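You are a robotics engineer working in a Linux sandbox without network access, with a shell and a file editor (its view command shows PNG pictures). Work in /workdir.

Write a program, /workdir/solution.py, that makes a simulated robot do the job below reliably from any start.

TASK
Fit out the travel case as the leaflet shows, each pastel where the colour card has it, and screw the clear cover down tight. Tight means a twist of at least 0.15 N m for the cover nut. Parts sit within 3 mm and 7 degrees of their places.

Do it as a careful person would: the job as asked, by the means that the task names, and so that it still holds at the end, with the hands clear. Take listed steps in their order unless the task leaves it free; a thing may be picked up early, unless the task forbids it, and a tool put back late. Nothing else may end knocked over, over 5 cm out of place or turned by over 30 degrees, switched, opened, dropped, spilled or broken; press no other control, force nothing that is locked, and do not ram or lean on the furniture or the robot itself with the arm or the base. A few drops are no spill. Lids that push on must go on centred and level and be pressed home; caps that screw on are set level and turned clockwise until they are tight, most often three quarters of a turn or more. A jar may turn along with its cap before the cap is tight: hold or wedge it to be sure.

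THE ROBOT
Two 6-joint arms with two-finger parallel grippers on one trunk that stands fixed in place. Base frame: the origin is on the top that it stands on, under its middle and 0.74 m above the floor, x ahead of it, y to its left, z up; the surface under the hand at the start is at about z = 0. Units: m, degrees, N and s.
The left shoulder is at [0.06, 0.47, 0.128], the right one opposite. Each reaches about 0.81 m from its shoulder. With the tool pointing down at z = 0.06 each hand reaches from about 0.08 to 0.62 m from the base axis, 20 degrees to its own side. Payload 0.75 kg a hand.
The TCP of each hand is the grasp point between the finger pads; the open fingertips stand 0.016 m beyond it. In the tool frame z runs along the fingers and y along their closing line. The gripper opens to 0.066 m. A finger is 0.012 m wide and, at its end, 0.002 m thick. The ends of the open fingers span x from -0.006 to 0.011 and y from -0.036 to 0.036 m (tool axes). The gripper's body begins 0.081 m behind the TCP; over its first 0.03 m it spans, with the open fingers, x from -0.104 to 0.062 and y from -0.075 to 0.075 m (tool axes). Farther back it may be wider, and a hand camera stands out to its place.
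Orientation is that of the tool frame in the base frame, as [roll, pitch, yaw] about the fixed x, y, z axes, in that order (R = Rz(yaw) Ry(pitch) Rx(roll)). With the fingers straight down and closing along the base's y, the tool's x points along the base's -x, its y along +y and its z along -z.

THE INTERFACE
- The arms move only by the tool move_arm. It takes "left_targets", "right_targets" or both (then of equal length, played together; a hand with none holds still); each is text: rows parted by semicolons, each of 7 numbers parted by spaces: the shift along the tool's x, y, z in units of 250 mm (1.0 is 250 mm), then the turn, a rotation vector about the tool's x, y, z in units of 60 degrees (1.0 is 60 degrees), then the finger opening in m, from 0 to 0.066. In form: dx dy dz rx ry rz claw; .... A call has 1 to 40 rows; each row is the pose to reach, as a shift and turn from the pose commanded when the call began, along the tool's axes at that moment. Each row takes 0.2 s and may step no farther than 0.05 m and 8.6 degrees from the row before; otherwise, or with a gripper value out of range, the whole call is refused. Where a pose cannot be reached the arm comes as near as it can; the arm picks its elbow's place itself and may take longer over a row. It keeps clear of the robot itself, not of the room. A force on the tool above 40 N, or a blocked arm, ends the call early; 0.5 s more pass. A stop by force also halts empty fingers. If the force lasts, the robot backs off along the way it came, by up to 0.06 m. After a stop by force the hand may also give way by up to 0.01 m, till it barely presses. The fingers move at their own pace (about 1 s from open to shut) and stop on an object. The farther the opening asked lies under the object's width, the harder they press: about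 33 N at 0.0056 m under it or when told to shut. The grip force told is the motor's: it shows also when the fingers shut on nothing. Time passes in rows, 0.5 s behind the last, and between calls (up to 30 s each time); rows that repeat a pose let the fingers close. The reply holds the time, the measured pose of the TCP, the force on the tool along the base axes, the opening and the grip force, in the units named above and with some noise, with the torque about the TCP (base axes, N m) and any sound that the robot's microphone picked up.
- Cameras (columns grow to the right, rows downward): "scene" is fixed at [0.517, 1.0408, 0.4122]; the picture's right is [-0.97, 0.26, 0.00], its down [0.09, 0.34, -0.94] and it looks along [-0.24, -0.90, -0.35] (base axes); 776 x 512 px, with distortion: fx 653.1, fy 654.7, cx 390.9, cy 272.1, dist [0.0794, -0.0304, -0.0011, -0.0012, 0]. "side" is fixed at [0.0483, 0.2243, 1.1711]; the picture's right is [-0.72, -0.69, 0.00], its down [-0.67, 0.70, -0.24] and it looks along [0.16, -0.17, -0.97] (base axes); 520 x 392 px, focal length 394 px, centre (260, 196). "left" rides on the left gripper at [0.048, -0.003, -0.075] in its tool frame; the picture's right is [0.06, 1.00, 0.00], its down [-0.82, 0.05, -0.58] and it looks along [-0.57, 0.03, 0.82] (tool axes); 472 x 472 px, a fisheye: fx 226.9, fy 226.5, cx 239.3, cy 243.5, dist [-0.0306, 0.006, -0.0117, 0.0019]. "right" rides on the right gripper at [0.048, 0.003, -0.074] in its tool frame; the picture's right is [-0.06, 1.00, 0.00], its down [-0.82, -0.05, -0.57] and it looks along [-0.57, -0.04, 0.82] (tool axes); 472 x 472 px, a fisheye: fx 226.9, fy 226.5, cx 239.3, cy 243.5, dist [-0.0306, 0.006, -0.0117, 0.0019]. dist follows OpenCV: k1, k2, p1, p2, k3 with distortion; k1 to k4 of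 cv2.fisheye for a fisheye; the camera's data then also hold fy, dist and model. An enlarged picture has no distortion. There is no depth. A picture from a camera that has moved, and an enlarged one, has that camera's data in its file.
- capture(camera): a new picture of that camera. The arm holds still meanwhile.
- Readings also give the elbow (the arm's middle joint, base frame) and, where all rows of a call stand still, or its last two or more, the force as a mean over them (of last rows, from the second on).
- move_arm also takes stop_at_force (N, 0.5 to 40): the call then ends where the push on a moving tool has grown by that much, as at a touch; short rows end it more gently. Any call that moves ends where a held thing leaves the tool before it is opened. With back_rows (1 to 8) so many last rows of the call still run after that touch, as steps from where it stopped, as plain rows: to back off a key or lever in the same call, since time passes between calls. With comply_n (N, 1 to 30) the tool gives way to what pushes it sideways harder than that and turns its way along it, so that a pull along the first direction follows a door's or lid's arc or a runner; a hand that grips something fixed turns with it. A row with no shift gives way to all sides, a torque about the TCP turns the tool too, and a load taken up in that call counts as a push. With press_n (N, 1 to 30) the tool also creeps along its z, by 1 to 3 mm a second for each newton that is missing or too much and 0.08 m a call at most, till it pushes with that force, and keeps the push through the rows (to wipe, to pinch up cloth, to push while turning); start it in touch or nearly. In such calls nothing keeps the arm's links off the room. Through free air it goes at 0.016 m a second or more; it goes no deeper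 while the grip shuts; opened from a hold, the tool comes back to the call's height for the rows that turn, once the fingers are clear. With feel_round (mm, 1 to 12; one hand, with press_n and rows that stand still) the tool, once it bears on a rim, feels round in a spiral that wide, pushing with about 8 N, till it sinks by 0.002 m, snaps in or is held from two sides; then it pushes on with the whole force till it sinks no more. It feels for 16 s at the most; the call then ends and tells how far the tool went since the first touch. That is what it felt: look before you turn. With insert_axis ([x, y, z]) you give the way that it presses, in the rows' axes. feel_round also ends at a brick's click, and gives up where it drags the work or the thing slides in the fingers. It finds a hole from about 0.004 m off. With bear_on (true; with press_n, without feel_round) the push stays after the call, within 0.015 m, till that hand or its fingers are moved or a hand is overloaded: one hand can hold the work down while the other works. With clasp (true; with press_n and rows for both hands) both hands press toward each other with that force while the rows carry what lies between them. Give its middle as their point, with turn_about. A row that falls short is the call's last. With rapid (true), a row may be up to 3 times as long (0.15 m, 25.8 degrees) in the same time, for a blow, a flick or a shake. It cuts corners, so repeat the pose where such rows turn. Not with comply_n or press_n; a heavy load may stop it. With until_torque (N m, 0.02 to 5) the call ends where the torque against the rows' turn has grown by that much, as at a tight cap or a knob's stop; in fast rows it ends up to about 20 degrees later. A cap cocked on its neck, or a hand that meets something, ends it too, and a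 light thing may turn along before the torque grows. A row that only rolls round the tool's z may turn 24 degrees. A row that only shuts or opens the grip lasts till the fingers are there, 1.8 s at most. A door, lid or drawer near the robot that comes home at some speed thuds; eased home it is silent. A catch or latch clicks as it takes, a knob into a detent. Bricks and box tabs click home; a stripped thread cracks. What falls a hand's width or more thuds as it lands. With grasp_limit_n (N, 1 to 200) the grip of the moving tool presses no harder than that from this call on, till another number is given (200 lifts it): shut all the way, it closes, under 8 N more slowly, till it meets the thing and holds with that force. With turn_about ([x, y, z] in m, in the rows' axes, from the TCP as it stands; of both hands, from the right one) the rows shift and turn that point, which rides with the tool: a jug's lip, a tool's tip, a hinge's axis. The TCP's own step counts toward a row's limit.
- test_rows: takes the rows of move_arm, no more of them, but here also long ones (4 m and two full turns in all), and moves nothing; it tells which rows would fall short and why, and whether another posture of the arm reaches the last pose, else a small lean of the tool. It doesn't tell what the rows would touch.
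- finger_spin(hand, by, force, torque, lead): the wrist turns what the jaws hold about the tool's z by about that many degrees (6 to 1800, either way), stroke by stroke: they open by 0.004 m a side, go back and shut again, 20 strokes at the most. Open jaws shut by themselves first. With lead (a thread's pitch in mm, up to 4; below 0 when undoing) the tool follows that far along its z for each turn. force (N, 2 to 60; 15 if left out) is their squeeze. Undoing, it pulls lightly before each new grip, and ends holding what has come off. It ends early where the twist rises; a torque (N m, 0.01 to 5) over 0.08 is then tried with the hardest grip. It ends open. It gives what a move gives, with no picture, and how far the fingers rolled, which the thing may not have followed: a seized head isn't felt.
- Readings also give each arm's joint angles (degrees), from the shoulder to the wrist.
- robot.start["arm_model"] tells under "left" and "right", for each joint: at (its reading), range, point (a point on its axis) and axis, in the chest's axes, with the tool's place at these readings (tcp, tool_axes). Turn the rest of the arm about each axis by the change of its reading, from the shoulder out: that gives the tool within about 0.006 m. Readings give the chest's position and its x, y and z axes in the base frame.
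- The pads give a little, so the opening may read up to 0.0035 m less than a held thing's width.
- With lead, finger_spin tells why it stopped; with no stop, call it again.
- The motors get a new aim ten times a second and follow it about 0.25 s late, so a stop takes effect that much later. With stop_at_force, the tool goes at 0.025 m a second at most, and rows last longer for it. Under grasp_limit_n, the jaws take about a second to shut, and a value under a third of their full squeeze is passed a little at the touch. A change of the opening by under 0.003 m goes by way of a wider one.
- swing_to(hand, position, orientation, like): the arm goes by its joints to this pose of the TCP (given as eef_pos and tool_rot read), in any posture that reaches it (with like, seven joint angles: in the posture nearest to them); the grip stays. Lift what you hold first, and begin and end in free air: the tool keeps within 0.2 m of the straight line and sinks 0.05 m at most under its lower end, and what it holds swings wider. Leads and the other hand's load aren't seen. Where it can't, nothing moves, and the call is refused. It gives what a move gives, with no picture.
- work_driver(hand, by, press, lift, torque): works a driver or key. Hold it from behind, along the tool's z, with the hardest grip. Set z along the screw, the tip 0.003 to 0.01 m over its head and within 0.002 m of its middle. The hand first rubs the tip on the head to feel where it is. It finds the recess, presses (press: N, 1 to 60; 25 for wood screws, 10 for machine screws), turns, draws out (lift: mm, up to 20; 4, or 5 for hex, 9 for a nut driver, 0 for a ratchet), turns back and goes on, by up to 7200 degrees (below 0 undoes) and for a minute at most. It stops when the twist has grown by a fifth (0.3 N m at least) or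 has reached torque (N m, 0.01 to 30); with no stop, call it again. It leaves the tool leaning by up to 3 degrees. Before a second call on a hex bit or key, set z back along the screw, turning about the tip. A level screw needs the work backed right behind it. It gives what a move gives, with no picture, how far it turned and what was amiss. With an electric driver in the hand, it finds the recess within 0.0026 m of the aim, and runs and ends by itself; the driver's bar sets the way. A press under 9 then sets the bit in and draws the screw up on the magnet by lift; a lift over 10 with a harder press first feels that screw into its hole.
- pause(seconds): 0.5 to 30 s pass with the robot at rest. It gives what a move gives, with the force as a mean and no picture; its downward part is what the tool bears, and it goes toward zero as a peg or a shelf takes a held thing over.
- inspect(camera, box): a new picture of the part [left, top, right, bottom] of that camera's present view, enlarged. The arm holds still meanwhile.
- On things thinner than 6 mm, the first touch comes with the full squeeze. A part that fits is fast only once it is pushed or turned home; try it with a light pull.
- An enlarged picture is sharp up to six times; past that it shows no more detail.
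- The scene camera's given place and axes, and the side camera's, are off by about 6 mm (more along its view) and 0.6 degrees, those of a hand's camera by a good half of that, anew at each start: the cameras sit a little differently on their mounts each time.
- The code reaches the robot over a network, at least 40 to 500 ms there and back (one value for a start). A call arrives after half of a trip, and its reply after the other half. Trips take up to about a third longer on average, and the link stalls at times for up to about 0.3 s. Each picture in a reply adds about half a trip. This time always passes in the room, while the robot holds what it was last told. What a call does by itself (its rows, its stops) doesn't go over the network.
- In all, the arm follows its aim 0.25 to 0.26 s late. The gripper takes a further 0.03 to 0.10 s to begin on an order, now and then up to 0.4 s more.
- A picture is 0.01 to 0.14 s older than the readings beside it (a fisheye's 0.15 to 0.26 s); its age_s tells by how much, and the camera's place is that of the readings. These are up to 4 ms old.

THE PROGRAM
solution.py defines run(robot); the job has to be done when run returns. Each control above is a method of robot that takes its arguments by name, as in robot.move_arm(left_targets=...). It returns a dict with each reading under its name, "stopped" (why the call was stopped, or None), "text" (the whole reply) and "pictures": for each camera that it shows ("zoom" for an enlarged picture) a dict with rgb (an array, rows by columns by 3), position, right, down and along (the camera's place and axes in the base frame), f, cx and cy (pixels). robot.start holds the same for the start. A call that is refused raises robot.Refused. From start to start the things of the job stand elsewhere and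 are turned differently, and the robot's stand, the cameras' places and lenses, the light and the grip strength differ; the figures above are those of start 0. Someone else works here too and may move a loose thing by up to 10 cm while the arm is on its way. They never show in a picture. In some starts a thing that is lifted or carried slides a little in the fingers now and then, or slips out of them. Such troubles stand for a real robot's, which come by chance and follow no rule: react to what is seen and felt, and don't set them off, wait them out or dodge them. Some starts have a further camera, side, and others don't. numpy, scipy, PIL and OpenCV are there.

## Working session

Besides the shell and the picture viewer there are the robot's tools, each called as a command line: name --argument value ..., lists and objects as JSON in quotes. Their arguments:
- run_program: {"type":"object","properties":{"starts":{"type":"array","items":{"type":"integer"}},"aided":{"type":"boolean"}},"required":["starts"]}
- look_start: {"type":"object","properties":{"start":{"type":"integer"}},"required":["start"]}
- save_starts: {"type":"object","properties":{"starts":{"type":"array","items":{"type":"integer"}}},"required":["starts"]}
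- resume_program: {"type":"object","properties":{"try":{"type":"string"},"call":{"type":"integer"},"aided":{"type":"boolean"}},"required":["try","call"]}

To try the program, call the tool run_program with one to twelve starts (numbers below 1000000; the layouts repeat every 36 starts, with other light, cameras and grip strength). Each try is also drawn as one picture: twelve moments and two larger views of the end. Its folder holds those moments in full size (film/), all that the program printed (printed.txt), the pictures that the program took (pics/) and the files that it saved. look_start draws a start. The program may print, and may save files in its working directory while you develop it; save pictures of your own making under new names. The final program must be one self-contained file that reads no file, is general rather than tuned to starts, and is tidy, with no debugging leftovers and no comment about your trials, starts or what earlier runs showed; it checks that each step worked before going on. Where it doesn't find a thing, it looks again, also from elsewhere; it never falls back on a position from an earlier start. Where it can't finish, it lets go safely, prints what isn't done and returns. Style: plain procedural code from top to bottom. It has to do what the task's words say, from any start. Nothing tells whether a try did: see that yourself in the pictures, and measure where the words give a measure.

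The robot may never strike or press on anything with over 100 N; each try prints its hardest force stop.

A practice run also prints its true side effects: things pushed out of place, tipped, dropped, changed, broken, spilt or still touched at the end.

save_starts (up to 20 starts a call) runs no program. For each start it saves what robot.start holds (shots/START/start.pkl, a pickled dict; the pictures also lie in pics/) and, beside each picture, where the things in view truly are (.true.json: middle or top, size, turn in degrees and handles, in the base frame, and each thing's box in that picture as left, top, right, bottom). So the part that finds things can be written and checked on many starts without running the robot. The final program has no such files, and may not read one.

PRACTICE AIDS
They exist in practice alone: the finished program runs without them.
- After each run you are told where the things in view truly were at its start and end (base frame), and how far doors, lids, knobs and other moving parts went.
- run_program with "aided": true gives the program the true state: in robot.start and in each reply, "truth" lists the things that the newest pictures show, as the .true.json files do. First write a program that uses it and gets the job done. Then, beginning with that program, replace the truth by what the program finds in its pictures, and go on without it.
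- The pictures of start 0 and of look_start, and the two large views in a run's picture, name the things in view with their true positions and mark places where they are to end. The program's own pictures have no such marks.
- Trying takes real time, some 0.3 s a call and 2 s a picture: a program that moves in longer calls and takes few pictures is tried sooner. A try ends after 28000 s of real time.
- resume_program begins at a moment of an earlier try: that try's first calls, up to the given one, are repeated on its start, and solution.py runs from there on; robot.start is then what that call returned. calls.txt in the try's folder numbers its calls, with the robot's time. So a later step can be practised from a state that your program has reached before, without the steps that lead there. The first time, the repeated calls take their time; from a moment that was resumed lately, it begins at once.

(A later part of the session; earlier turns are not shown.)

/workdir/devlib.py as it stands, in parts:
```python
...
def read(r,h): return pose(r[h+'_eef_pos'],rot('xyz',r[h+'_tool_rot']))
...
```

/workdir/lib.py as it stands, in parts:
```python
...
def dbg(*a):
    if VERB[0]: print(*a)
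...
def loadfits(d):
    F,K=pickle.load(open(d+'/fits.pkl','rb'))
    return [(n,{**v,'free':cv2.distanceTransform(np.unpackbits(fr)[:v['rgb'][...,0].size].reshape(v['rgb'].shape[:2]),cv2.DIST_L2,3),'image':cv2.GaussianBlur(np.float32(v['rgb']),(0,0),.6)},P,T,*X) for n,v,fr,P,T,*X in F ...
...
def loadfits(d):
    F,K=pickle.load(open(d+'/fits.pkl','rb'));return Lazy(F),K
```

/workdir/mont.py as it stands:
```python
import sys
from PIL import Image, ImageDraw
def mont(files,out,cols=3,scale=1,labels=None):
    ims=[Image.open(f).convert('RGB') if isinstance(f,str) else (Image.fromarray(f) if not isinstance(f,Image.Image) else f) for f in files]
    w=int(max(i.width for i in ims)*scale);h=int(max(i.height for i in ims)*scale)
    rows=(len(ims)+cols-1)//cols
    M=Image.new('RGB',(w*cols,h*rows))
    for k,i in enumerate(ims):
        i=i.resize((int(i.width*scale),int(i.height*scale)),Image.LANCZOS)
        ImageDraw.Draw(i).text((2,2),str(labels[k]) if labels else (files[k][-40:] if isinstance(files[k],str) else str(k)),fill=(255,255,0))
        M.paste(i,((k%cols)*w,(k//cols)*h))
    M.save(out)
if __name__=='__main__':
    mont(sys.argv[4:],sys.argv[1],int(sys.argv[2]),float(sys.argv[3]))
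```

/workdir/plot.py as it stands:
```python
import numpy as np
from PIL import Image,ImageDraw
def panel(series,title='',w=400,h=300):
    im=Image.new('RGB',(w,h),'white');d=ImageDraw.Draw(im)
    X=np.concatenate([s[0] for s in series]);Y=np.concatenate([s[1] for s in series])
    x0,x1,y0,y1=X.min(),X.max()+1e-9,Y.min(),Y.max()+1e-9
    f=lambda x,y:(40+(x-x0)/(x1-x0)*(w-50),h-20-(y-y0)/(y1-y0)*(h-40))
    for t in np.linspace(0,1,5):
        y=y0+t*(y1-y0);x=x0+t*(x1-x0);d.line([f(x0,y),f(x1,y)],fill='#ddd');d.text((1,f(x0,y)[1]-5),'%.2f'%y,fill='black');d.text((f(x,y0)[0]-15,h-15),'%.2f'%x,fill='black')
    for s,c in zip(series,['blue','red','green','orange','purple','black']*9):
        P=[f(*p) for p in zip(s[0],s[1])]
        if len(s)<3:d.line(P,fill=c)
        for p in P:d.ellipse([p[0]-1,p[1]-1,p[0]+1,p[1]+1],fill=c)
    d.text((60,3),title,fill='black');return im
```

```bash
cd /workdir; cat ed.py lib.py sum.sh sd.sh tr.py sf.py; cat t10.py t13.py t15.py t16.py; ls runs | tail -30; df -h /workdir | tail -1
```

```text
import re,glob
def sub(old,new):
    hits=[f for f in glob.glob('/workdir/src/*.py') if old in open(f).read()]
    assert len(hits)==1 and open(hits[0]).read().count(old)==1,(old,hits)
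    s=open(hits[0]).read();open(hits[0],'w').write(s.replace(old,new))
def fn(name,new=''):
    "replace (or delete) a top-level function"
    for f in glob.glob('/workdir/src/*.py'):
        s=open(f).read();m=re.search(r'^def %s\(.*?(?=^\S|\Z)'%name,s.replace('def %s('%name,'def %s('%name),re.S|re.M)
        if m:
            tail='\n\n\n' if m.end()<len(s) else '\n'
            out=s[:m.start()]+(new.strip('\n')+tail if new else '')+s[m.end():]
            open(f,'w').write(out.rstrip('\n')+'\n');return
    raise KeyError(name)
import pickle,sys,glob,time,os
sys.path.insert(0,'/workdir')
for _f in sorted(glob.glob('/workdir/src/*.py')): exec(compile(open(_f).read(),_f,'exec'))
from plot import panel
from mont import mont
np.set_printoptions(precision=2,suppress=True,linewidth=200)
U=np.array([1e3]*3+[180/np.pi]*3)
def overlay(view,items,z=2,crop=None):
    im=cv2.resize(view['rgb'],None,fx=z,fy=z,interpolation=cv2.INTER_CUBIC)
    fr=cv2.resize(view['free'],None,fx=z,fy=z)>0.5
    im[fr^ndimage.binary_erosion(fr)]=(255,0,255)
    for (pts),c in zip(items,[(0,255,0),(255,0,0),(0,255,255),(255,255,0)]*20):
        for u in (project(view,pts)+.5)*z:
            if 0<=u[0]<im.shape[1] and 0<=u[1]<im.shape[0]: im[int(u[1]),int(u[0])]=c
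    if crop is not None:
        c=(project(view,np.array([crop[0]]))[0]+.5)*z;return cv2.getRectSubPix(im,(crop[1],crop[1]),(float(int(c[0]))+.5,float(int(c[1]))+.5))
    return im
def shp(view,shape,pose): return apply(pose,shape(eye_in(view,pose))[:,:3])
def rd(r,h):
    T=shift(*r[h+'_eef_pos']);T[:3,:3]=Rotation.from_euler('xyz',r[h+'_tool_rot'],degrees=True).as_matrix();return T
def dbg(*a):
    if VERB[0]: print(*a)
VERB=[0];DBG=[]
def dbg_fit(name,views,shape,fit,expected):
    DBG.append((views[-1],fit,shape));dbg('fit',name,fit['count'],round(fit['share'],2),untwist(inv(expected)@fit['pose'])*U)
def loadfits(d):
    F,K=pickle.load(open(d+'/fits.pkl','rb'))
    return [(n,{**v,'free':cv2.distanceTransform(np.unpackbits(fr)[:v['rgb'][...,0].size].reshape(v['rgb'].shape[:2]),cv2.DIST_L2,3),'image':cv2.GaussianBlur(np.float32(v['rgb']),(0,0),.6)},P,T,*X) for n,v,fr,P,T,*X in F],K
def ray(v,u):
    x,y=(u[0]-v['cx'])/v['f'],(u[1]-v['cy'])/v.get('fy',v['f'])
    if v.get('model')=='fisheye': x,y=cv2.fisheye.undistortPoints(np.array([[[x,y]]],float),np.eye(3),np.array(v['dist'],float))[0,0]
    d=v['camera'][:3,:3]@[x,y,1];return v['camera'][:3,3],d/norm(d)
def tri(obs):
    R=[ray(v,u) for v,u in obs];A=[np.eye(3)-np.outer(d,d) for o,d in R];P=np.linalg.solve(sum(A),sum(a@o for a,(o,d) in zip(A,R)));return P,[round(norm(a@(P-o))*1e3,2) for a,(o,d) in zip(A,R)]
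def onz(v,u,z):
    o,d=ray(v,u);return o+d*(z-o[2])/d[2]
def fat(w,v):
    a=w['arms'][v['hand']=='right'];a['reading'],a['width']=v['reading'],v['opening'];return new_view(a,v,v['aim'])
def loadworld(s):
    d=sorted(glob.glob('/workdir/runs/01[56]_start%d'%s))[0];_,K=pickle.load(open(d+'/fits.pkl','rb'));w=K['world']
    return w,[fat(w,v) for v in K['views']],[(t,fat(w,v)) for t,v in K['close']]
SS=(0,1,3,4,5,15,17,18,24,27,31,34)
N='red orange yellow blue purple pink brown green teal black grey white'.split()
_lw=loadworld
def loadworld(s):
    w,V,C=_lw(s);w.update(pickle.load(open('/workdir/WW.pkl','rb'))[s]);return w,V,C
def plain(v):
    rgb=v['rgb'];rows,columns=np.indices(rgb.shape[:2]);field=np.pad(np.ones_like(rows)[1:-1,1:-1],1)>0
    if v.get('model')=='fisheye': field&=(np.hypot(columns-v['cx'],rows-v['cy'])<1.04*v['f'])&(rows<.87*len(rgb))
    return masked({**v,'free':field,'image':cv2.GaussianBlur(np.float32(rgb),(0,0),.6)},[apply(v['tool'],b) for b in finger_bodies(v['opening'])])
def stretch(im):
    im=np.float32(im);g=im.mean(2);m=g>.5*np.percentile(g,80);lo,hi=np.percentile(g[m],[1,99]);return np.uint8(np.clip((im-im[m].mean(0)+g[m].mean()-lo)/(hi-lo+8)*220+20,0,255))
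class Refused(Exception): pass
class Lazy:
    def __init__(s,F): s.F=F
    def __len__(s): return len(s.F)
    def __getitem__(s,i):
        n,v,fr,P,T,*X=s.F[i]
        return (n,{**v,'free':cv2.distanceTransform(np.unpackbits(fr)[:v['rgb'][...,0].size].reshape(v['rgb'].shape[:2]),cv2.DIST_L2,3),'image':cv2.GaussianBlur(np.float32(v['rgb']),(0,0),.6)},P,T,*X)
def loadfits(d):
    F,K=pickle.load(open(d+'/fits.pkl','rb'));return Lazy(F),K
#!/bin/bash
for d in /workdir/runs/$1_start*/; do echo "== $(basename $d) $(tail -1 $d/dbg.txt) lineups $(grep -c 'line up' $d/dbg.txt) $(cut -c1-90 $d/printed.txt)"; grep "TROUBLE\|DROPPED\|Error\|REFUSED" $d/dbg.txt | tr -s ' ' | cut -c1-110 | head -${2:-6}; done
#!/bin/bash
# sd.sh run from to
awk -v a=$2 -v b=$3 '$1+0>=a && $1+0<=b' /workdir/runs/$1/dbg.txt | tr -s ' ' | cut -c1-170
# tr.py run name from to [step]: truth of the thing (name contains) nearest the moving hand
from lib import *
L=pickle.load(open('runs/%s/log.pkl'%sys.argv[1],'rb'))
p=np.zeros(3)
for i in range(int(sys.argv[3]),min(len(L),int(sys.argv[4])+1),int((sys.argv+[1])[5])):
    n,k,r=L[i]
    if isinstance(r,str): print(i,r);continue
    h='left' if 'left_targets' in k or k.get('camera')=='left' or k.get('hand')=='left' else 'right'
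    if h+'_eef_pos' in r: p=np.array(r[h+'_eef_pos'])
    T=sorted((t for t in r.get('truth',[]) if sys.argv[2] in t['name']),key=lambda t:norm(p-t['centre']))[:1]
    print(i,n[:4],*([p*1e3,r[h+'_force'],r[h+'_grip_width']] if h+'_eef_pos' in r else []),*['%s y%s t%s'%(np.array(t['centre']+t['foot_top_z'])*1e3,t.get('yaw'),t.get('tilt')) for t in T])
# show fits: sf.py cols size run:idx,idx.. run:idx..   (idx may end in c for a crop)
from lib import *
I=[];L=[];S=int(sys.argv[2])
for a in sys.argv[3:]:
    r,ix=a.split(':');F,_=loadfits('runs/%s_start%s'%tuple(r.split('_')))
    for i in ix.split(','):
        n,v,P,T,*_=F[int(i.rstrip('c'))];z=2 if len(v['rgb'])<S or i[-1]=='c' else 1
        im=overlay(v,[],z)
        for u in (project(v,P)+.5)*z: cv2.circle(im,(int(u[0]),int(u[1])),1,(0,255,0),-1)
        if i[-1]=='c': c=(project(v,P.mean(0))+.5)*z;im=cv2.getRectSubPix(im,(S,S),(int(c[0])+.5,int(c[1])+.5))
        I.append(cv2.resize(im,(S,S),interpolation=cv2.INTER_AREA));L.append('%s %s %s %d'%(r,i,n,len(v['rgb'])))
mont(I,'v/a.png',int(sys.argv[1]),1,L)
# collect two-sided views (held first look / seated) with truth -> TV.pkl
from lib import *
D=[]
for d in sorted(glob.glob('runs/%s_start*/fits.pkl'%sys.argv[1])):
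    d=d[:-9];F,K=loadfits(d);F=F.F;L=pickle.load(open(d+'/log.pkl','rb'));T=open(d+'/dbg.txt').read().split('\n');n=0
    for j,l in enumerate(T):
        p=l.split()
        if len(p)>2 and p[1]=='PLAN': first=True
        if len(p)>2 and p[2]=='sidecase':
            i=int(p[1][4:]);c=int(p[0]);k=2 if ' part ' in T[j+2] else 1;kind=F[i+1][0][5:].split('[')[0];seated='SEAT' in T[j+k+1]
            tr=sorted((t for t in L[c][2]['truth'] if kind.replace('pastel','stick') in t['name']),key=lambda t:norm(t['centre']-F[i+1][5][:3,3]))[:1]
            n+=kind=='divider' and not first and not seated
            if first or seated or n%4==0: D.append(dict(run=d[14:],i=i,kind=kind,seated=seated,first=first,case=F[i][5],expected=F[i+1][5],F=F[i+1:i+1+k],truth=tr and tr[0],dv=[t['centre'] for cc in range(c-4,c+1) for t in L[cc][2]['truth'] if 'divider' in t['name'] and t['centre'][2]==.018],share=float(p[4])))
            first=False
pickle.dump(D,open('TV.pkl','wb'));print(len(D),sorted(d['share'] for d in D)[:12])
from lib import *
D=pickle.load(open('TV.pkl','rb'))
def err(d,pose):
    t=d['truth'];c=d['case'];cx=.385 if abs(c[0,3]-.385)<.02 else .335;cy=round(c[1,3]/.05)*.05
    if d['dv']: q=np.array(d['dv']);cx=q[:,0].mean();cy+=wrap(q[:,1]-cy,.06615).mean()
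    P=inv(c)@pose;ce=apply(P,[0,0,SIZE[MARK[d['kind']]][2]/2])+[cx,cy,0]
    return np.r_[(ce-t['centre'])*1e3,np.arccos(P[2,2])/DEG-abs(wrap(t['tilt'],90))]
def rep(name,R,sh): R=np.array(R);print(name,len(R),'share %.2f %.2f'%(np.mean(sh),min(sh)),'mean',R.mean(0),'sd',R.std(0),'max',abs(R).max(0))
def views(d): F=Lazy(d['F']);return [F[i][1] for i in range(len(F))]
if __name__=='__main__':
  E=[d for d in D if d['kind']=='divider' and d['first'] and d['truth']];c=np.array([0,1,0])
  for h in(22.6,22,21.5):
    SIZE['divider'][2]=h*MM;sh=block_shape('divider',2*MM)
    F=[fit_pose(views(d),sh,d['expected'],spread([4,.1,3],[.05,5,.3]),(48,14,5)) for d in E]
    rep(str(h),[err(d,f['pose']) for d,f in zip(E,F)],[f['share'] for f in F]);rep('   vs prior',[untwist(inv(d['expected'])@f['pose'])*U for d,f in zip(E,F)],[0])
def rounded(size,r,step,ridge=True):
    l,w,h=size;box=boxes_mm((-l/2+r,l/2-r,-w/2+r,w/2-r,r,h-r,1));E=box_edges(box,step*MM)
    def shape(eye):
        e=unhidden(E,box,eye).copy();ray=eye-e[:,:3]
        out=np.sign(e[:,:3]-[0,0,h/2*MM])*(1-abs(e[:,3:]))
        rim=(out*ray<0).any(1)
        n=np.cross(ray,e[:,3:]);n*=np.sign((n*out).sum(1))[:,None];n[~rim]=out[~rim]
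        e[:,:3]+=r*MM*n/norm(n,axis=1)[:,None]
        return e if ridge else e[rim]
    return shape
def coarse(v,pose,px):
    k=min(1,norm(eye_in(v,pose))/v['f']/(px*MM));n=round(len(v['image'])*k);k=n/len(v['image'])
    return {**v,**{a:v[a]*k for a in('f','fy','cx','cy') if a in v},'image':cv2.resize(v['image'],(n,n),interpolation=cv2.INTER_AREA),'free':cv2.resize(v['free'],(n,n))*k}
def endy(size,a,b):
    l,w,h=size;box=boxes_mm((-l/2,l/2,-w/2,w/2,0,h,1));A,B=box_edges(box,a*MM),box_edges(box,b*MM)
    E=np.r_[A[(A[:,4]!=0)&(abs(A[:,1])<.007)],B[B[:,4]==0]];return lambda eye:unhidden(E,box,eye)
from t13 import *
SIZE['divider'][2]=22*MM;SHAPE['divider']=block_shape('divider',2*MM)
B=np.concatenate([CASE_BOXES,boxes_mm(*[(-64,64,y/MM-3.5,y/MM+3.5,6,30,0) for y in SLOT_Y])])
def occ(d,sh): 
    T=inv(d['case'])@d['expected'];return lambda eye:unhidden(sh(eye),B if d['kind']!='divider' else CASE_BOXES,eye,T)
def top(sh): return lambda eye:(lambda e:e[e[:,2]>.009])(sh(eye))
def two(d,sh,a,b,m):
    V=views(d);F=[fit_pose(V,sh,d['expected'],a,(16,5)),fit_pose(V,sh,d['expected'],b,(48,14,5))];d['gain']=F[1]['share']-F[0]['share'];return F[int(d['gain']>m)]
E=[d for d in D if d['kind']=='pastel' and d['first'] and d['truth']];c=np.array([0,1,0])
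rep('as run',[err(d,d['F'][0][4]) for d in E],[0])
F=[two(d,SHAPE['pastel'],spread([1.5,.15,1.5],[.1,2,.4]),spread([4,.15,4],[.1,6,.4]),.05) for d in E];rep('held',[err(d,f['pose']) for d,f in zip(E,F)],[f['share'] for f in F])
for kind in('pastel','divider','cover','nut'):
  E=[d for d in D if d['kind']==kind and d['seated'] and d['run'] not in('4','8')]
  for nm,g in(('occ',lambda d:occ(d,SHAPE[kind])),('top',lambda d:occ(d,top(SHAPE[kind])))):
    F=[two(d,g(d),spread(1,1.5),spread(3,6),.05) for d in E];R=np.array([untwist(inv(d['expected'])@f['pose'])*U for d,f in zip(E,F)])
    rep(kind+' '+nm,R,[f['share'] for f in F])
    for d,r in zip(E,R):
        if norm(r[:3])>2.2 or norm(r[3:])>4.5: print('     ',d['run'],d['i'],round(d['gain'],2),r,d['truth'] and (d['truth']['centre'][2],d['truth']['tilt']))
from t13 import *
E=[d for d in D if d['kind']=='pastel' and d['first'] and d['truth']]
for d in E: d['V']=views(d);d['s']=[np.sign(v['camera'][1,3]-d['expected'][1,3]) for v in d['V']]
def go(size,a,b,px,n=2):
    sh=endy(size,a,b);F=[fit_pose([coarse(v,d['expected'],px) for v in d['V'][:n]],sh,d['expected'],spread([2.5,.3,2.5],[.3,2,.6]),(int(6/px),5)) for d in E]
    for same in(1,-1): rep(str((size,px,n,same)),[err(d,f['pose'])*[1,d['s'][0],1,1] for d,f in zip(E,F) if d['s'][0]*d['s'][1]==same],[f['share'] for f in F])
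rep('prior',[err(d,d['expected'])*[1,d['s'][0],1,1] for d in E],[0])
s=(44.4,16.4,16.6)
for a in [(s,1,5,.4,1),((45,16.7,16.7),1,5,.4,1),((45.5,17,17),1,5,.4,1),(s,1,5,.4),((45,16.7,16.7),1,5,.4)]: go(*a)
020_start28
020_start3
020_start32
020_start6
021_start3
022_start3
023_start1
023_start10
023_start11
023_start12
023_start13
023_start14
023_start16
023_start2
023_start26
023_start32
023_start4
023_start7
024_start14
024_start15
024_start18
024_start2
024_start24
024_start27
024_start3
024_start31
024_start32
024_start4
024_start5
024_start8
/dev/vda        252G   15G   67G  18% /
```

```bash
cd /workdir; ./sum.sh 023 8; echo; ./sum.sh 024 5
```

```text
== 023_start1 1032 real time 1581 cpu 60 lineups 18 Not done: nut 2 (it failed too often).
901 TROUBLE stopped in row 2 (right hand): the held thing left the tool; the commanded pose is now the measure
936 TROUBLE it is nowhere in sight
968 TROUBLE it is nowhere in sight
1000 TROUBLE it is nowhere in sight
1032 TROUBLE it is nowhere in sight
== 023_start10 1121 real time 1772 cpu 64 lineups 26 Not done: nut 2 (it failed too often).
628 TROUBLE the pastel does not go home
958 TROUBLE stopped in row 1 (right hand): the held thing left the tool; the commanded pose is now the measure
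993 TROUBLE it is nowhere in sight
1025 TROUBLE it is nowhere in sight
1057 TROUBLE it is nowhere in sight
1089 TROUBLE it is nowhere in sight
1121 TROUBLE it is nowhere in sight
== 023_start11 1431 real time 2117 cpu 88 lineups 47 Not done: nut 1 (it failed too often).
181 TROUBLE the pastel is not where it was
650 DROPPED the pastel slipped out of the fingers [513.24 51.06 61.8 ] [513.87 51.36 0.2 ] 0.0205
751 DROPPED the cover slipped out of the fingers [311.5 529.67 19.55] [292.11 504.69 0.45] 0.0
912 TROUBLE stopped in row 1 (left hand): the held thing left the tool; the commanded pose is now the measured
1000 TROUBLE the nut does not go home
1122 TROUBLE the nut does not go home
1226 TROUBLE the nut does not go home
1332 TROUBLE the nut does not go home
== 023_start12 896 real time 1439 cpu 56 lineups 18 
== 023_start13 1059 real time 1788 cpu 56 lineups 18 
719 DROPPED the nut slipped out of the fingers [152.68 237.27 64.04] [150.84 239.04 -0.72] 0.0
== 023_start14 256 real time 448 cpu 56 lineups 6 Not done: divider 1 (it failed too often).
127 TROUBLE the divider does not go home
143 TROUBLE the fingers don't get around the divider
146 TROUBLE the divider is not where it was
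182 TROUBLE the divider is not where it was
218 TROUBLE the divider is not where it was
254 TROUBLE the divider is not where it was
== 023_start16 1380 real time 1931 cpu 68 lineups 55 Not done: nut 1 (it failed too often).
196 TROUBLE the divider does not go home
884 TROUBLE stopped in row 1 (left hand): the held thing left the tool; the commanded pose is now the measured
978 TROUBLE the nut does not go home
1066 TROUBLE the nut does not go home
1181 TROUBLE the nut does not go home
1283 TROUBLE the nut does not go home
1378 TROUBLE the nut does not go home
== 023_start2 470 real time 662 cpu 76 lineups 9 Not done: pastel 2 of bay 1 (it failed too often).
310 TROUBLE it is nowhere in sight
342 TROUBLE it is nowhere in sight
374 TROUBLE it is nowhere in sight
406 TROUBLE it is nowhere in sight
438 TROUBLE it is nowhere in sight
470 TROUBLE it is nowhere in sight
== 023_start26 971 real time 1635 cpu 56 lineups 25 
480 TROUBLE the pastel does not go home
== 023_start32 653 real time 867 cpu 60 lineups 31 Not done: divider 2 (it failed too often).
120 TROUBLE the divider does not go home
168 TROUBLE the divider is not where it was
301 TROUBLE the divider does not go home
312 TROUBLE the divider is not where it was
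451 TROUBLE the divider does not go home
555 TROUBLE the divider does not go home
651 TROUBLE the divider does not go home
== 023_start4 897 real time 1423 cpu 276 lineups 10 Traceback (most recent call last):
  File "<frozen runpy>", line 203, in _run_module_as_main
  File "<frozen runpy>", line 88, in _run_code
  File "solution.py", line 1392, in run
    try: _run(Spy(robot))
         ~~~~^^^^^^^^^^^^
  File "solution.py", line 1353, in run
    fill(world, world["to do"][0])
    ~~~~^^^^^^^^^^^^^^^^^^^^^^^^^^
  File "solution.py", line 1331, in fill
    if advance(world, place):
       ~~~~~~~^^^^^^^^^^^^^^
  File "solution.py", line 1323, in advance
    let_go(world, arm)
    ~~~~~~^^^^^^^^^^^^
  File "solution.py", line 1177, in let_go
    rise(arm)
    ~~~~^^^^^
  File "solution.py", line 249, in rise
    glide(arm, raised(tool_of(arm)))
    ~~~~~^^^^^^^^^^^^^^^^^^^^^^^^^^^
  File "solution.py", line 239, in glide
    follow(arm, straight(tool_of(arm), pose, 0.01))
    ~~~~~~^^^^^^^^^^^^^^^^^^^^^^^^^^^^^^^^^^^^^^^^^
  File "solution.py", line 234, in follow
    send(arm, commands[1:] + commands[-1:] * 2)
    ~~~~^^^^^^^^^^^^^^^^^^^^^^^^^^^^^^^^^^^^^^^
  File "solution.py", line 176, in send
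    reply = note(arm, arm["robot"].move_arm(**targets, **options))
                      ~~~~~~~~~~~~~~~~~~~~~^^^^^^^^^^^^^^^^^^^^^^
  File "solution.py", line 1376, in f
    try: x=getattr(s.r,n)(**k)
           ~~~~~~~~~~~~~~^^^^^
           ~~~~~~~~~~~~^^
Refused: 6.019147 is not a number from -6 to 6
297 DROPPED the pastel slipped out of the fingers [ 585.18 -259.24 59.84] [ 586.1 -258.34 -2. ] 0.0205
486 TROUBLE the fingers don't get around the pastel
540 TROUBLE the fingers don't get around the pastel
675 TROUBLE stopped in row 40 (left hand): the arm was blocked; the commanded pose is now the measured one
897 REFUSED move_arm 6.019147 is not a number from -6 to 6
== 023_start7 1089 real time 1667 cpu 74 lineups 18 Not done: nut 2 (it failed too often).
282 TROUBLE the pastel is not where it was
416 DROPPED the pastel slipped out of the fingers [548.19 -68.89 60.5 ] [548.94 -68.29 -0.91] 0.0197
926 TROUBLE stopped in row 2 (right hand): the held thing left the tool; the commanded pose is now the measure
961 TROUBLE it is nowhere in sight
993 TROUBLE it is nowhere in sight
1025 TROUBLE it is nowhere in sight
1057 TROUBLE it is nowhere in sight
1089 TROUBLE it is nowhere in sight

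== 024_start14 1247 real time 3530 cpu 158 lineups 29 
287 TROUBLE the divider does not go home
498 TROUBLE the fingers missed the pastel
== 024_start15 924 real time 2464 cpu 160 lineups 19 Stopped: it is nowhere in sight. Not done: pastel 2 of bay 4, pastel 3 of bay 4, the cover
727 TROUBLE not seated
730 TROUBLE the pastel is not where it was
764 TROUBLE it is nowhere in sight
796 TROUBLE it is nowhere in sight
828 TROUBLE it is nowhere in sight
== 024_start18 1043 real time 2790 cpu 158 lineups 36 Stopped: there is no clear way. Not done: pastel 1 of bay 3, pastel 2 of bay 3, pastel 3 o
The right hand could not get clear: there is no clear way.
197 TROUBLE the divider does not go home
438 TROUBLE the divider does not go home
1040 TROUBLE the pastel does not go home
1042 TROUBLE there is no clear way
1043 TROUBLE there is no clear way
== 024_start2 1126 real time 3039 cpu 209 lineups 31 Stopped: it is nowhere in sight. Not done: pastel 1 of bay 2, pastel 2 of bay 2, pastel 3 
252 TROUBLE the divider does not go home
433 TROUBLE the divider does not go home
675 TROUBLE the divider does not go home
928 TROUBLE not seated
932 TROUBLE the pastel is not where it was
== 024_start24 1166 real time 3351 cpu 149 lineups 24 
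414 TROUBLE the fingers missed the pastel
923 TROUBLE the nut slipped out of the fingers
923 DROPPED [105.23 222.32 55.91] [104.42 224.51 -0.23] 0.0
== 024_start27 837 real time 2360 cpu 173 lineups 19 Stopped: it is nowhere in sight. Not done: pastel 2 of bay 2, pastel 3 of bay 2, pastel 1 
247 TROUBLE the divider does not go home
640 TROUBLE not seated
643 TROUBLE the pastel is not where it was
677 TROUBLE it is nowhere in sight
709 TROUBLE it is nowhere in sight
== 024_start3 1213 real time 3439 cpu 225 lineups 34 Stopped: no grip takes the pastel to its place. Not done: pastel 1 of bay 2, pastel 2 of b
313 TROUBLE the divider does not go home
555 TROUBLE the divider does not go home
758 TROUBLE the divider does not go home
1019 TROUBLE the pastel is not where it was
1053 TROUBLE no grip takes the pastel to its place
== 024_start31  lineups  
== 024_start32  lineups  
== 024_start4 2213 real time 4936 cpu 278 lineups 95 Stopped: the divider does not go home. Not done: divider 3, pastel 1 of bay 1, pastel 2 of
254 TROUBLE the divider does not go home
424 TROUBLE the divider does not go home
590 TROUBLE the divider does not go home
905 TROUBLE the divider does not go home
1082 TROUBLE the divider does not go home
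== 024_start5 2019 real time 4748 cpu 262 lineups 79 Stopped: the divider does not go home. Not done: divider 2, divider 3, pastel 1 of bay 1, 
219 TROUBLE the divider does not go home
412 TROUBLE the divider does not go home
756 TROUBLE the divider does not go home
950 TROUBLE the divider does not go home
1157 TROUBLE the divider does not go home
== 024_start8 1179 real time 3009 cpu 215 lineups 36 Stopped: the divider is not where it was. Not done: divider 3, pastel 1 of bay 1, pastel 2
212 TROUBLE the divider does not go home
408 TROUBLE the divider does not go home
751 TROUBLE the divider does not go home
949 TROUBLE the divider does not go home
997 TROUBLE the divider is not where it wastail: cannot open '/workdir/runs/024_start31//dbg.txt' for reading: No such file or directory
grep: /workdir/runs/024_start31//dbg.txt: No such file or directory
grep: /workdir/runs/024_start31//dbg.txt: No such file or directory
tail: cannot open '/workdir/runs/024_start32//dbg.txt' for reading: No such file or directory
grep: /workdir/runs/024_start32//dbg.txt: No such file or directory
grep: /workdir/runs/024_start32//dbg.txt: No such file or directory
```

```bash
cd /workdir; cat old/src_ctx4/80_handle.py | head -130; diff old/src_ctx4/90_job.py src/90_job.py | head -60
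```

```text
# ---------------------------------------------------------------- taking up and setting down

SQUEEZE = {"divider": 200, "pastel": 14, "cover": 200, "nut": 20}
ENTRY = {"divider": 23 * MM, "pastel": 6 * MM, "cover": 17 * MM, "nut": 14 * MM}
PLAY = {"divider": 0.6 * MM, "pastel": 1.2 * MM, "cover": 1.2 * MM, "nut": 0.8 * MM}
HOVER = {"divider": 36 * MM, "pastel": 25 * MM, "cover": 31 * MM, "nut": 28 * MM}
PITCH, STROKE_END, TIGHT = 1 * MM, 155 * DEG, 0.15


def take_off_list(things, thing):
    things[:] = [other for other in things if other is not thing]


def look_at(world, arm, thing):
    """Find the thing's pose anew from close by."""
    view = look(arm)
    seen = recognise(world, [view], thing["kind"], thing["pose"], spread([4, 4, 0.7], [0.3, 0.3, 3 if thing["kind"] == "divider" else 8]))
    if seen["evidence"] < 0.68:
        world["vacant"].append(thing["pose"])
        world["stock taken"] = False
        raise Trouble(f"the {thing['kind']} is not where it was")
    if thing["kind"] == "cover":
        seen["pose"] = flat(*seen["pose"][:3, 3], yaw_of(thing["pose"]))
    thing.update(seen)


def take_up(world, arm, thing, grip):
    kind, held = thing["kind"], inv(grip["tool"])
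    glide(arm, shift(z=22 * MM) @ thing["pose"] @ grip["tool"])
    if lower(arm, held, thing["pose"], 10 * MM, 4 * MM) > 3 * MM:
        raise Trouble(f"the fingers don't get around the {kind}")
    set_fingers(arm, 0, SQUEEZE[kind])
    dbg("width", arm["width"])  #D
    if not -4 * MM < arm["width"] - grip["width"] < 2 * MM or arm["width"] < 2 * MM:
        set_fingers(arm, min(max(grip["opening"], arm["width"] + 6 * MM), OPEN))
        raise Trouble(f"the fingers missed the {kind}")
    take_off_list(world["loose"], thing)
    arm["load"] = thing
    held[[0, 2], 3] = (inv(tool_of(arm)) @ thing["pose"])[[0, 2], 3]
    thing.update(held=held, grip=grip)
    if kind == "cover":
        draw_clear(world, arm)


def look_at_load(arm):
    """Find how the thing lies in the fingers. Gives the view, less what the thing hides."""
    view, thing = look(arm), arm["load"]
    kind, closing = thing["kind"], abs(thing["held"][1, :3])
    expected, size = view["tool"] @ thing["held"], SIZE[MARK[kind]]
    views = [view] * (kind == "divider") + [look_closely(view, apply(expected, size * [0, 0, 0.7]), 0.5 * size[0] + 10 * MM)]
    fits = [fit_pose(views, SHAPE[kind], expected, spread((1.5 - closing) * [1, 1, 0.4], 0.7 + 1.5 * closing), (16, 5)),
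            fit_pose(views, SHAPE[kind], expected, spread(3 - 2.5 * closing, 2 + 5 * closing), (48, 14, 5))]
    fit = fits[int(fits[1]["share"] > fits[0]["share"] + 0.06)]
    dbg_fit("held" + str([round(float(f["share"]), 2) for f in fits]), views, SHAPE[kind], fit, expected)  #D
    if fit["share"] > 0.4:
        thing["held"] = inv(view["tool"]) @ fit["pose"]
    return masked(view, [points_on(MARK[kind], view["tool"] @ thing["held"])])


def let_go(world, arm):
    thing, arm["load"] = arm["load"], None
    thing["pose"] = tool_of(arm) @ thing["held"]
    world["loose"].append(thing)
    set_fingers(arm, thing["grip"]["opening"])
    rise(arm)


def lay_down(world, arm, spot):
    """Lay what the hand holds on the table."""
    thing = arm["load"]
    travel(world, arm, shift(z=18 * MM) @ spot @ inv(thing["held"]))
    look_at_load(arm)
    lower(arm, thing["held"], spot, 2 * MM, 3 * MM)
    let_go(world, arm)
    thing["pose"] = level(thing["pose"], spot[2, 3])


def case_as_seen(world, view):
    seen = sight_case(world, view, world["case"], spread(2, 0.5), (4,))
    return world["case"] if seen is None else seen


def insert(world, arm, seat):
    """Line up what the hand holds with its seat, a pose in the case's frame, and lower it home."""
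    thing = arm["load"]
    kind, goal = thing["kind"], world["case"] @ seat
    for _ in range(6):
        travel(world, arm, shift(z=HOVER[kind]) @ goal @ inv(thing["held"]))
        goal = case_as_seen(world, look_at_load(arm)) @ seat
        off = untwist(inv(goal) @ tool_of(arm) @ thing["held"])
        dbg("line up", off * U)  #D
        if norm(off[3:5]) > 4 * DEG:
            continue
        left = lower(arm, thing["held"], goal, ENTRY[kind], PLAY[kind], SIZE[kind][0])
        dbg("LEFT", kind, round(left / MM, 1))  #D
        if left < (9.5 * MM if kind == "nut" else 3 * MM):
            return
    raise Trouble(f"the {kind} does not go home")


def look_at_seat(world, arm, kind, seat):
    """Where the hand's camera sees a seat in the case, and the fit of a part near it."""
    view, size = look(arm), SIZE[MARK[kind]]
    goal = case_as_seen(world, masked(view, [points_on(MARK[kind], world["case"] @ seat)])) @ seat
    view = look_closely(view, apply(goal, size * [0, 0, 0.7]), 0.5 * size[0] + 10 * MM)
    fit = fit_pose([view], SHAPE[kind], goal, spread(2, 3), (16, 5))
    dbg_fit("seated " + kind, [view], SHAPE[kind], fit, goal)  #D
    return goal, fit


def run_down(arm, lowest):
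    """Turn the nut between the fingers by one stroke and go back for the next. Tells whether it has become snug."""
    set_fingers(arm, 0, SQUEEZE["nut"])
    stroke, snug = STROKE_END - joints(arm, arm["reading"])[5], False
    height = max(tool_of(arm)[2, 3] - PITCH, lowest)
    try:
        roll(arm, stroke, 8.4, PITCH * stroke / (2 * np.pi), until_torque=0.1)
    except Trouble:
        snug = True
    centre = np.r_[tool_of(arm)[:2, 3], height]
    dbg("stroke", tool_of(arm)[:3, 3] / MM, round(lowest / MM), arm["width"], arm["twist"], arm["push"])  #D
    set_fingers(arm, SIZE["nut"][0] + 14 * MM)
    roll(arm, -STROKE_END - joints(arm, arm["reading"])[5], 22)
    send(arm, [shift(*0.6 * (centre - tool_of(arm)[:3, 3])) @ arm["command"]] * 3)
    return snug


def tighten(arm):
    """Turn a snug nut on in small steps with the full grip. Gives the twist that it bore, less the wrist's friction."""
    idle, twists = [], [0, 0]
25,29c25,28
< def check_seat(world, arm, thing, place):
<     look_at_seat(world, arm, thing["kind"], place["seat"])
<     corners = points_on(MARK[thing["kind"]], place["seat"])
<     world["fitted"][place["name"]] = np.r_[np.c_[corners.min(0) - MM, corners.max(0) + MM].ravel(), 0][None]
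<     take_off_list(world["loose"], thing)
---
> def check_seat(world, arm, thing, seat):
>     """Tells whether the thing sits at its place. If it doesn't, it stays among the loose things."""
>     off, tilt = look_at_seat(world, arm, thing, seat)
>     return norm(off) < 2.6 * MM and norm(tilt) < 5.5 * DEG
52c51,52
<     insert(world, arm, inv(world["case"]) @ goal)
---
>     seat = inv(world["case"]) @ goal
>     insert(world, arm, seat)
54,55c54
<         screw_down(world, arm, place["seat"])
<         rise(arm)
---
>         screw_down(world, arm, seat)
58c57,62
<     check_seat(world, arm, thing, place)
---
>         if not check_seat(world, arm, thing, seat):
>             dbg("TROUBLE not seated")  #D
>             return False
>     corners = points_on(MARK[thing["kind"]], place["seat"])
>     world["fitted"][place["name"]] = np.r_[np.c_[corners.min(0) - MM, corners.max(0) + MM].ravel(), 0][None]
>     take_off_list(world["loose"], thing)
63c67,69
<     for _ in range(6):
---
>     """Fill a place. After any trouble the table is looked over again."""
>     reason = "it does not sit right"
>     for _ in range(8):
67c73,75
<         except Dropped as trouble:
---
>         except (Trouble, world["refused"]) as trouble:
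>             dbg("TROUBLE", trouble)  #D
>             reason, world["stock taken"] = trouble, False
69,72c77,79
<                 if arm["load"]:
<                     dbg("DROPPED", trouble, (tool_of(arm) @ arm["load"]["held"])[:3, 3] / MM, arm["load"]["pose"][:3, 3] / MM, arm["width"])  #D
<                     arm["load"], world["stock taken"] = None, False
<                     set_fingers(arm, OPEN)
---
>                 if arm["load"] and isinstance(trouble, Dropped):
>                     dbg("DROPPED", (tool_of(arm) @ arm["load"]["held"])[:3, 3] / MM, arm["load"]["pose"][:3, 3] / MM, arm["width"])  #D
>                     arm["load"] = None
74,76c81
<         except Trouble as trouble:
<             dbg("TROUBLE", trouble)  #D
<     raise Trouble("it failed too often")
---
>     raise Stuck(reason)
80c85,89
<     world = {"arms": [new_arm(name, robot) for name in ("left", "right")], "to do": list_places(), "fitted": {}, "vacant": []}
---
```

```bash
cd /workdir; cp -r src old/src_ctx5; grep -n "STOCK\|PLAN\|evidence\|TROUBLE\|SEAT" runs/024_start18/dbg.txt | cut -d: -f2- | tr -s ' ' | cut -c1-120 | tail -32; cat t6.py; ./sd.sh 024_start18 900 1043 | grep -v "lower\|follow\|case" | head -40
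```

```text
672 evidence 1.07 [1. 0.7 0.48]
691 PLAN pastel 2 of bay 1 0.6 inf
694 evidence 1.29 [1.12 0.64 0.31]
726 SEAT pastel 0.51 [ 0.61 -0.15 0.69 1.33 -0.25 0.31]
726 PLAN pastel 3 of bay 1 inf 0.7
729 evidence 0.92 [1.07 1.08 0.48]
748 PLAN pastel 3 of bay 1 0.6 inf
751 evidence 1.2 [1.17 1.06 0.26]
783 SEAT pastel 0.48 [ 0.72 -0.37 0.56 1.05 -0.32 1.48]
783 PLAN pastel 1 of bay 2 0.6 inf
786 evidence 1.29 [0.23 0.4 0.92]
817 SEAT pastel 0.54 [-0.3 -0.29 0.16 0.65 -2.9 -0.04]
817 PLAN pastel 2 of bay 2 4.4 0.7
820 evidence 1.05 [0.53 0.31 0.74]
839 PLAN pastel 2 of bay 2 0.6 inf
842 evidence 1.27 [0.56 0.34 0.82]
873 SEAT pastel 0.61 [ 0.71 0.52 0.35 -0.11 -0.18 0.25]
873 PLAN pastel 3 of bay 2 inf 2.0
876 evidence 0.8 [0.65 0.65 0.72]
896 PLAN pastel 3 of bay 2 0.6 inf
900 evidence 1.03 [0.66 0.66 0.72]
933 SEAT pastel 0.69 [-0.13 -0.36 0.08 1.06 -0.16 0.36]
933 PLAN pastel 1 of bay 3 1.5 inf
936 evidence 1.27 [0.53 0.34 0.24]
1040 TROUBLE the pastel does not go home
1042 TROUBLE there is no clear way
1043 TROUBLE there is no clear way
1043 TROUBLE there is no clear way
1043 TROUBLE there is no clear way
1043 TROUBLE there is no clear way
1043 TROUBLE there is no clear way
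1043 TROUBLE there is no clear way
import lib
from lib import *
for s in SS[int(sys.argv[1])::2]:
    w,V,C=loadworld(s);w['colours']=read_card(V,w['boards'][0][0]);w['to do']=list_places();w['vacant']=[];t0=time.time()
    w["loose"] = [{"kind": "divider", "pose": w["rack"] @ shift(0, y, RACK_FLOOR)} for y in ROW_X]
    VERB[0]=1;take_stock(w,V);VERB[0]=0;o=[];t1=time.time();DBG.clear()
    pickle.dump(w,open('/tmp/w%d.pkl'%s,'wb'))
    while w['to do']:
        p=w['to do'][0];c=choices(w,p)
        if c:
            t=min(c,key=lambda thing: apart(thing["pose"], w["case"] @ p["seat"]));x=''
            for _ in range(3):
                try: a,g,goal,last=plan(w,t,p)
                except Trouble: x+='FAIL';break
                x+=a['name'][0].upper()+'%d'%round(np.arcsin(g['tool'][2,0])/-DEG);t['pose']=goal
                if last:break
            o.append(x)
            if p['kind']!='pastel':take_off_list(w['loose'],t)
            else: t['colour']=t['colour']*9
        else:o.append('NONE')
        w['to do'].pop(0)
    print(s,' '.join(o),round(t1-t0),round(time.time()-t1))
900 fit#178 pastel 71 0.86 [ 0.58 0.19 0. -0.02 0.01 -0.11]
900 evidence 1.03 [0.66 0.66 0.72]
909 width 0.016
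910 travel left gap 34 0 12
916 fit#181 part pastel[0.47, 0.55] 87 0.55 [-0.1 0.32 1.04 0.95 -0.97 0.01]
916 fit#182 part pastel[0.47, 0.55] 87 0.55 [-0.1 0.32 1.04 0.95 -0.97 0.01]
916 line up [ 3.77 -2.36 27.36 1. -0.84 0.37]
927 LEFT pastel 0.5
933 fit#185 part pastel[0.69, 0.6] 142 0.69 [-0.13 -0.36 0.08 1.06 -0.16 0.36]
933 fit#186 part pastel[0.69, 0.6] 142 0.69 [-0.13 -0.36 0.08 1.06 -0.16 0.36]
933 SEAT pastel 0.69 [-0.13 -0.36 0.08 1.06 -0.16 0.36]
933 PLAN pastel 1 of bay 3 1.5 inf
934 travel right gap 26 0 11
936 fit#187 pastel 71 0.97 [-0.3 0.18 0.01 0.01 0. 0.44]
936 evidence 1.27 [0.53 0.34 0.24]
945 width 0.016
946 travel right gap 24 0 16
952 fit#190 part pastel[0.56, 0.61] 106 0.61 [ 3.76 0.72 -5.1 -0.11 8.96 0.16]
952 fit#191 part pastel[0.56, 0.61] 106 0.61 [ 3.76 0.72 -5.1 -0.11 8.96 0.16]
952 line up [ 4.53 1.1 21.13 0.01 9.29 0.36]
954 travel right gap 25 0 2
960 fit#194 part pastel[0.61, 0.6] 112 0.61 [-5.84 -0.31 1.77 0.3 1.45 -0.05]
960 fit#195 part pastel[0.61, 0.6] 112 0.61 [-5.84 -0.31 1.77 0.3 1.45 -0.05]
960 line up [-8.78 -2.66 28.87 0.03 1.61 -0.46]
974 LEFT pastel 5.2
976 travel right gap 1000 0 1
982 fit#198 part pastel[0.56, 0.65] 110 0.65 [-0.1 -0.08 0.38 0.14 8.02 -0.36]
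982 fit#199 part pastel[0.56, 0.65] 110 0.65 [-0.1 -0.08 0.38 0.14 8.02 -0.36]
982 line up [-0.09 -1.04 30.26 0.12 7.62 -0.5 ]
984 travel right gap 29 0 2
990 fit#202 part pastel[0.59, 0.63] 84 0.59 [1.5 0.1 3.4 0.04 5.84 0.02]
990 fit#203 part pastel[0.59, 0.63] 84 0.59 [1.5 0.1 3.4 0.04 5.84 0.02]
990 line up [ 0.58 -1.07 31.53 -0.3 5.8 -0.26]
992 travel right gap 1000 0 1
998 fit#206 part pastel[0.32, 0.55] 96 0.55 [-0.04 0.09 1.86 3.71 4.98 -0.02]
998 fit#207 part pastel[0.32, 0.55] 96 0.55 [-0.04 0.09 1.86 3.71 4.98 -0.02]
998 line up [-0.98 -1.57 30.95 3.58 4.68 -0.31]
1000 travel right gap 1000 0 1
1006 fit#210 part pastel[0.57, 0.7] 71 0.7 [-4.8 0.31 2.01 0.35 7.94 1.21]
1006 fit#211 part pastel[0.57, 0.7] 71 0.7 [-4.8 0.31 2.01 0.35 7.94 1.21]
```

```bash
cd /workdir; grep STOCK runs/024_start*/dbg.txt | awk -F: '!s[$1]++' | cut -c6-170; cat > t17.py <<'E'
# close-look colours against the card, with truth -> CL.pkl
from lib import *
import re
R=[]
for d in sorted(glob.glob('runs/02[34]_start*/fits.pkl')):
    d=d[:-9];F,K=loadfits(d);F=F.F;L=pickle.load(open(d+'/log.pkl','rb'));T=open(d+'/dbg.txt').read().split('\n');w=K['stock'][0][0]
    for j,l in enumerate(T):
        p=l.split()
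        if len(p)>2 and p[1].startswith('fit#') and p[2]=='pastel' and 'evidence' in T[j+1] and '[' in T[j+1]:
            i=int(p[1][4:]);c=int(p[0]);col=np.array(T[j+1].split('[')[1].strip(']').split(),float)
            tr=sorted((t for t in L[c][2]['truth'] if 'stick' in t['name']),key=lambda t:norm(t['centre']-F[i][4][:3,3]))[:1]
            if tr and norm((tr[0]['centre']-F[i][4][:3,3])[:2])<.008: R.append(dict(run=d[5:],name=tr[0]['name'],col=col,card=w['colours'],ev=float(T[j+1].split()[2]),F=F[i],truth=tr[0]))
pickle.dump(R,open('CL.pkl','wb'));print(len(R),set(r['name'] for r in R))
E
python3 t17.py
```

```text
024_start14/dbg.txt:47 STOCK missing [] [('pastel', 1.51), ('pastel', 1.29), ('pastel', 1.27)] 18
024_start15/dbg.txt:47 STOCK missing [] [('pastel', 1.38), ('pastel', 1.37), ('pastel', 1.34)] 18
024_start18/dbg.txt:47 STOCK missing [] [('pastel', 0.91), ('pastel', 0.88), ('pastel', 0.87)] 16
024_start2/dbg.txt:47 STOCK missing [] [('pastel', 1.14), ('nut', 1.03), ('pastel', 0.95)] 24
024_start24/dbg.txt:47 STOCK missing [] [('pastel', 1.25), ('pastel', 1.16), ('pastel', 1.14)] 18
024_start27/dbg.txt:47 STOCK missing [] [('pastel', 1.24), ('pastel', 1.19), ('pastel', 1.11)] 19
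024_start3/dbg.txt:47 STOCK missing [] [('pastel', 1.4), ('pastel', 1.34), ('pastel', 1.27)] 18
024_start4/dbg.txt:47 STOCK missing [] [('pastel', 1.23), ('pastel', 1.22), ('pastel', 1.07)] 23
024_start5/dbg.txt:47 STOCK missing [] [('pastel', 1.36), ('pastel', 1.34), ('pastel', 1.25)] 17
024_start8/dbg.txt:47 STOCK missing [] [('nut', 1.2), ('pastel', 1.19), ('pastel', 0.84)] 18
225 {'brown half stick', 'blue half stick', 'black half stick', 'pink half stick', 'teal half stick', 'grey half stick', 'green half stick', 'purple half stick', 'red half stick', 'orange half stick', 'yellow half stick', 'white half stick'}
```

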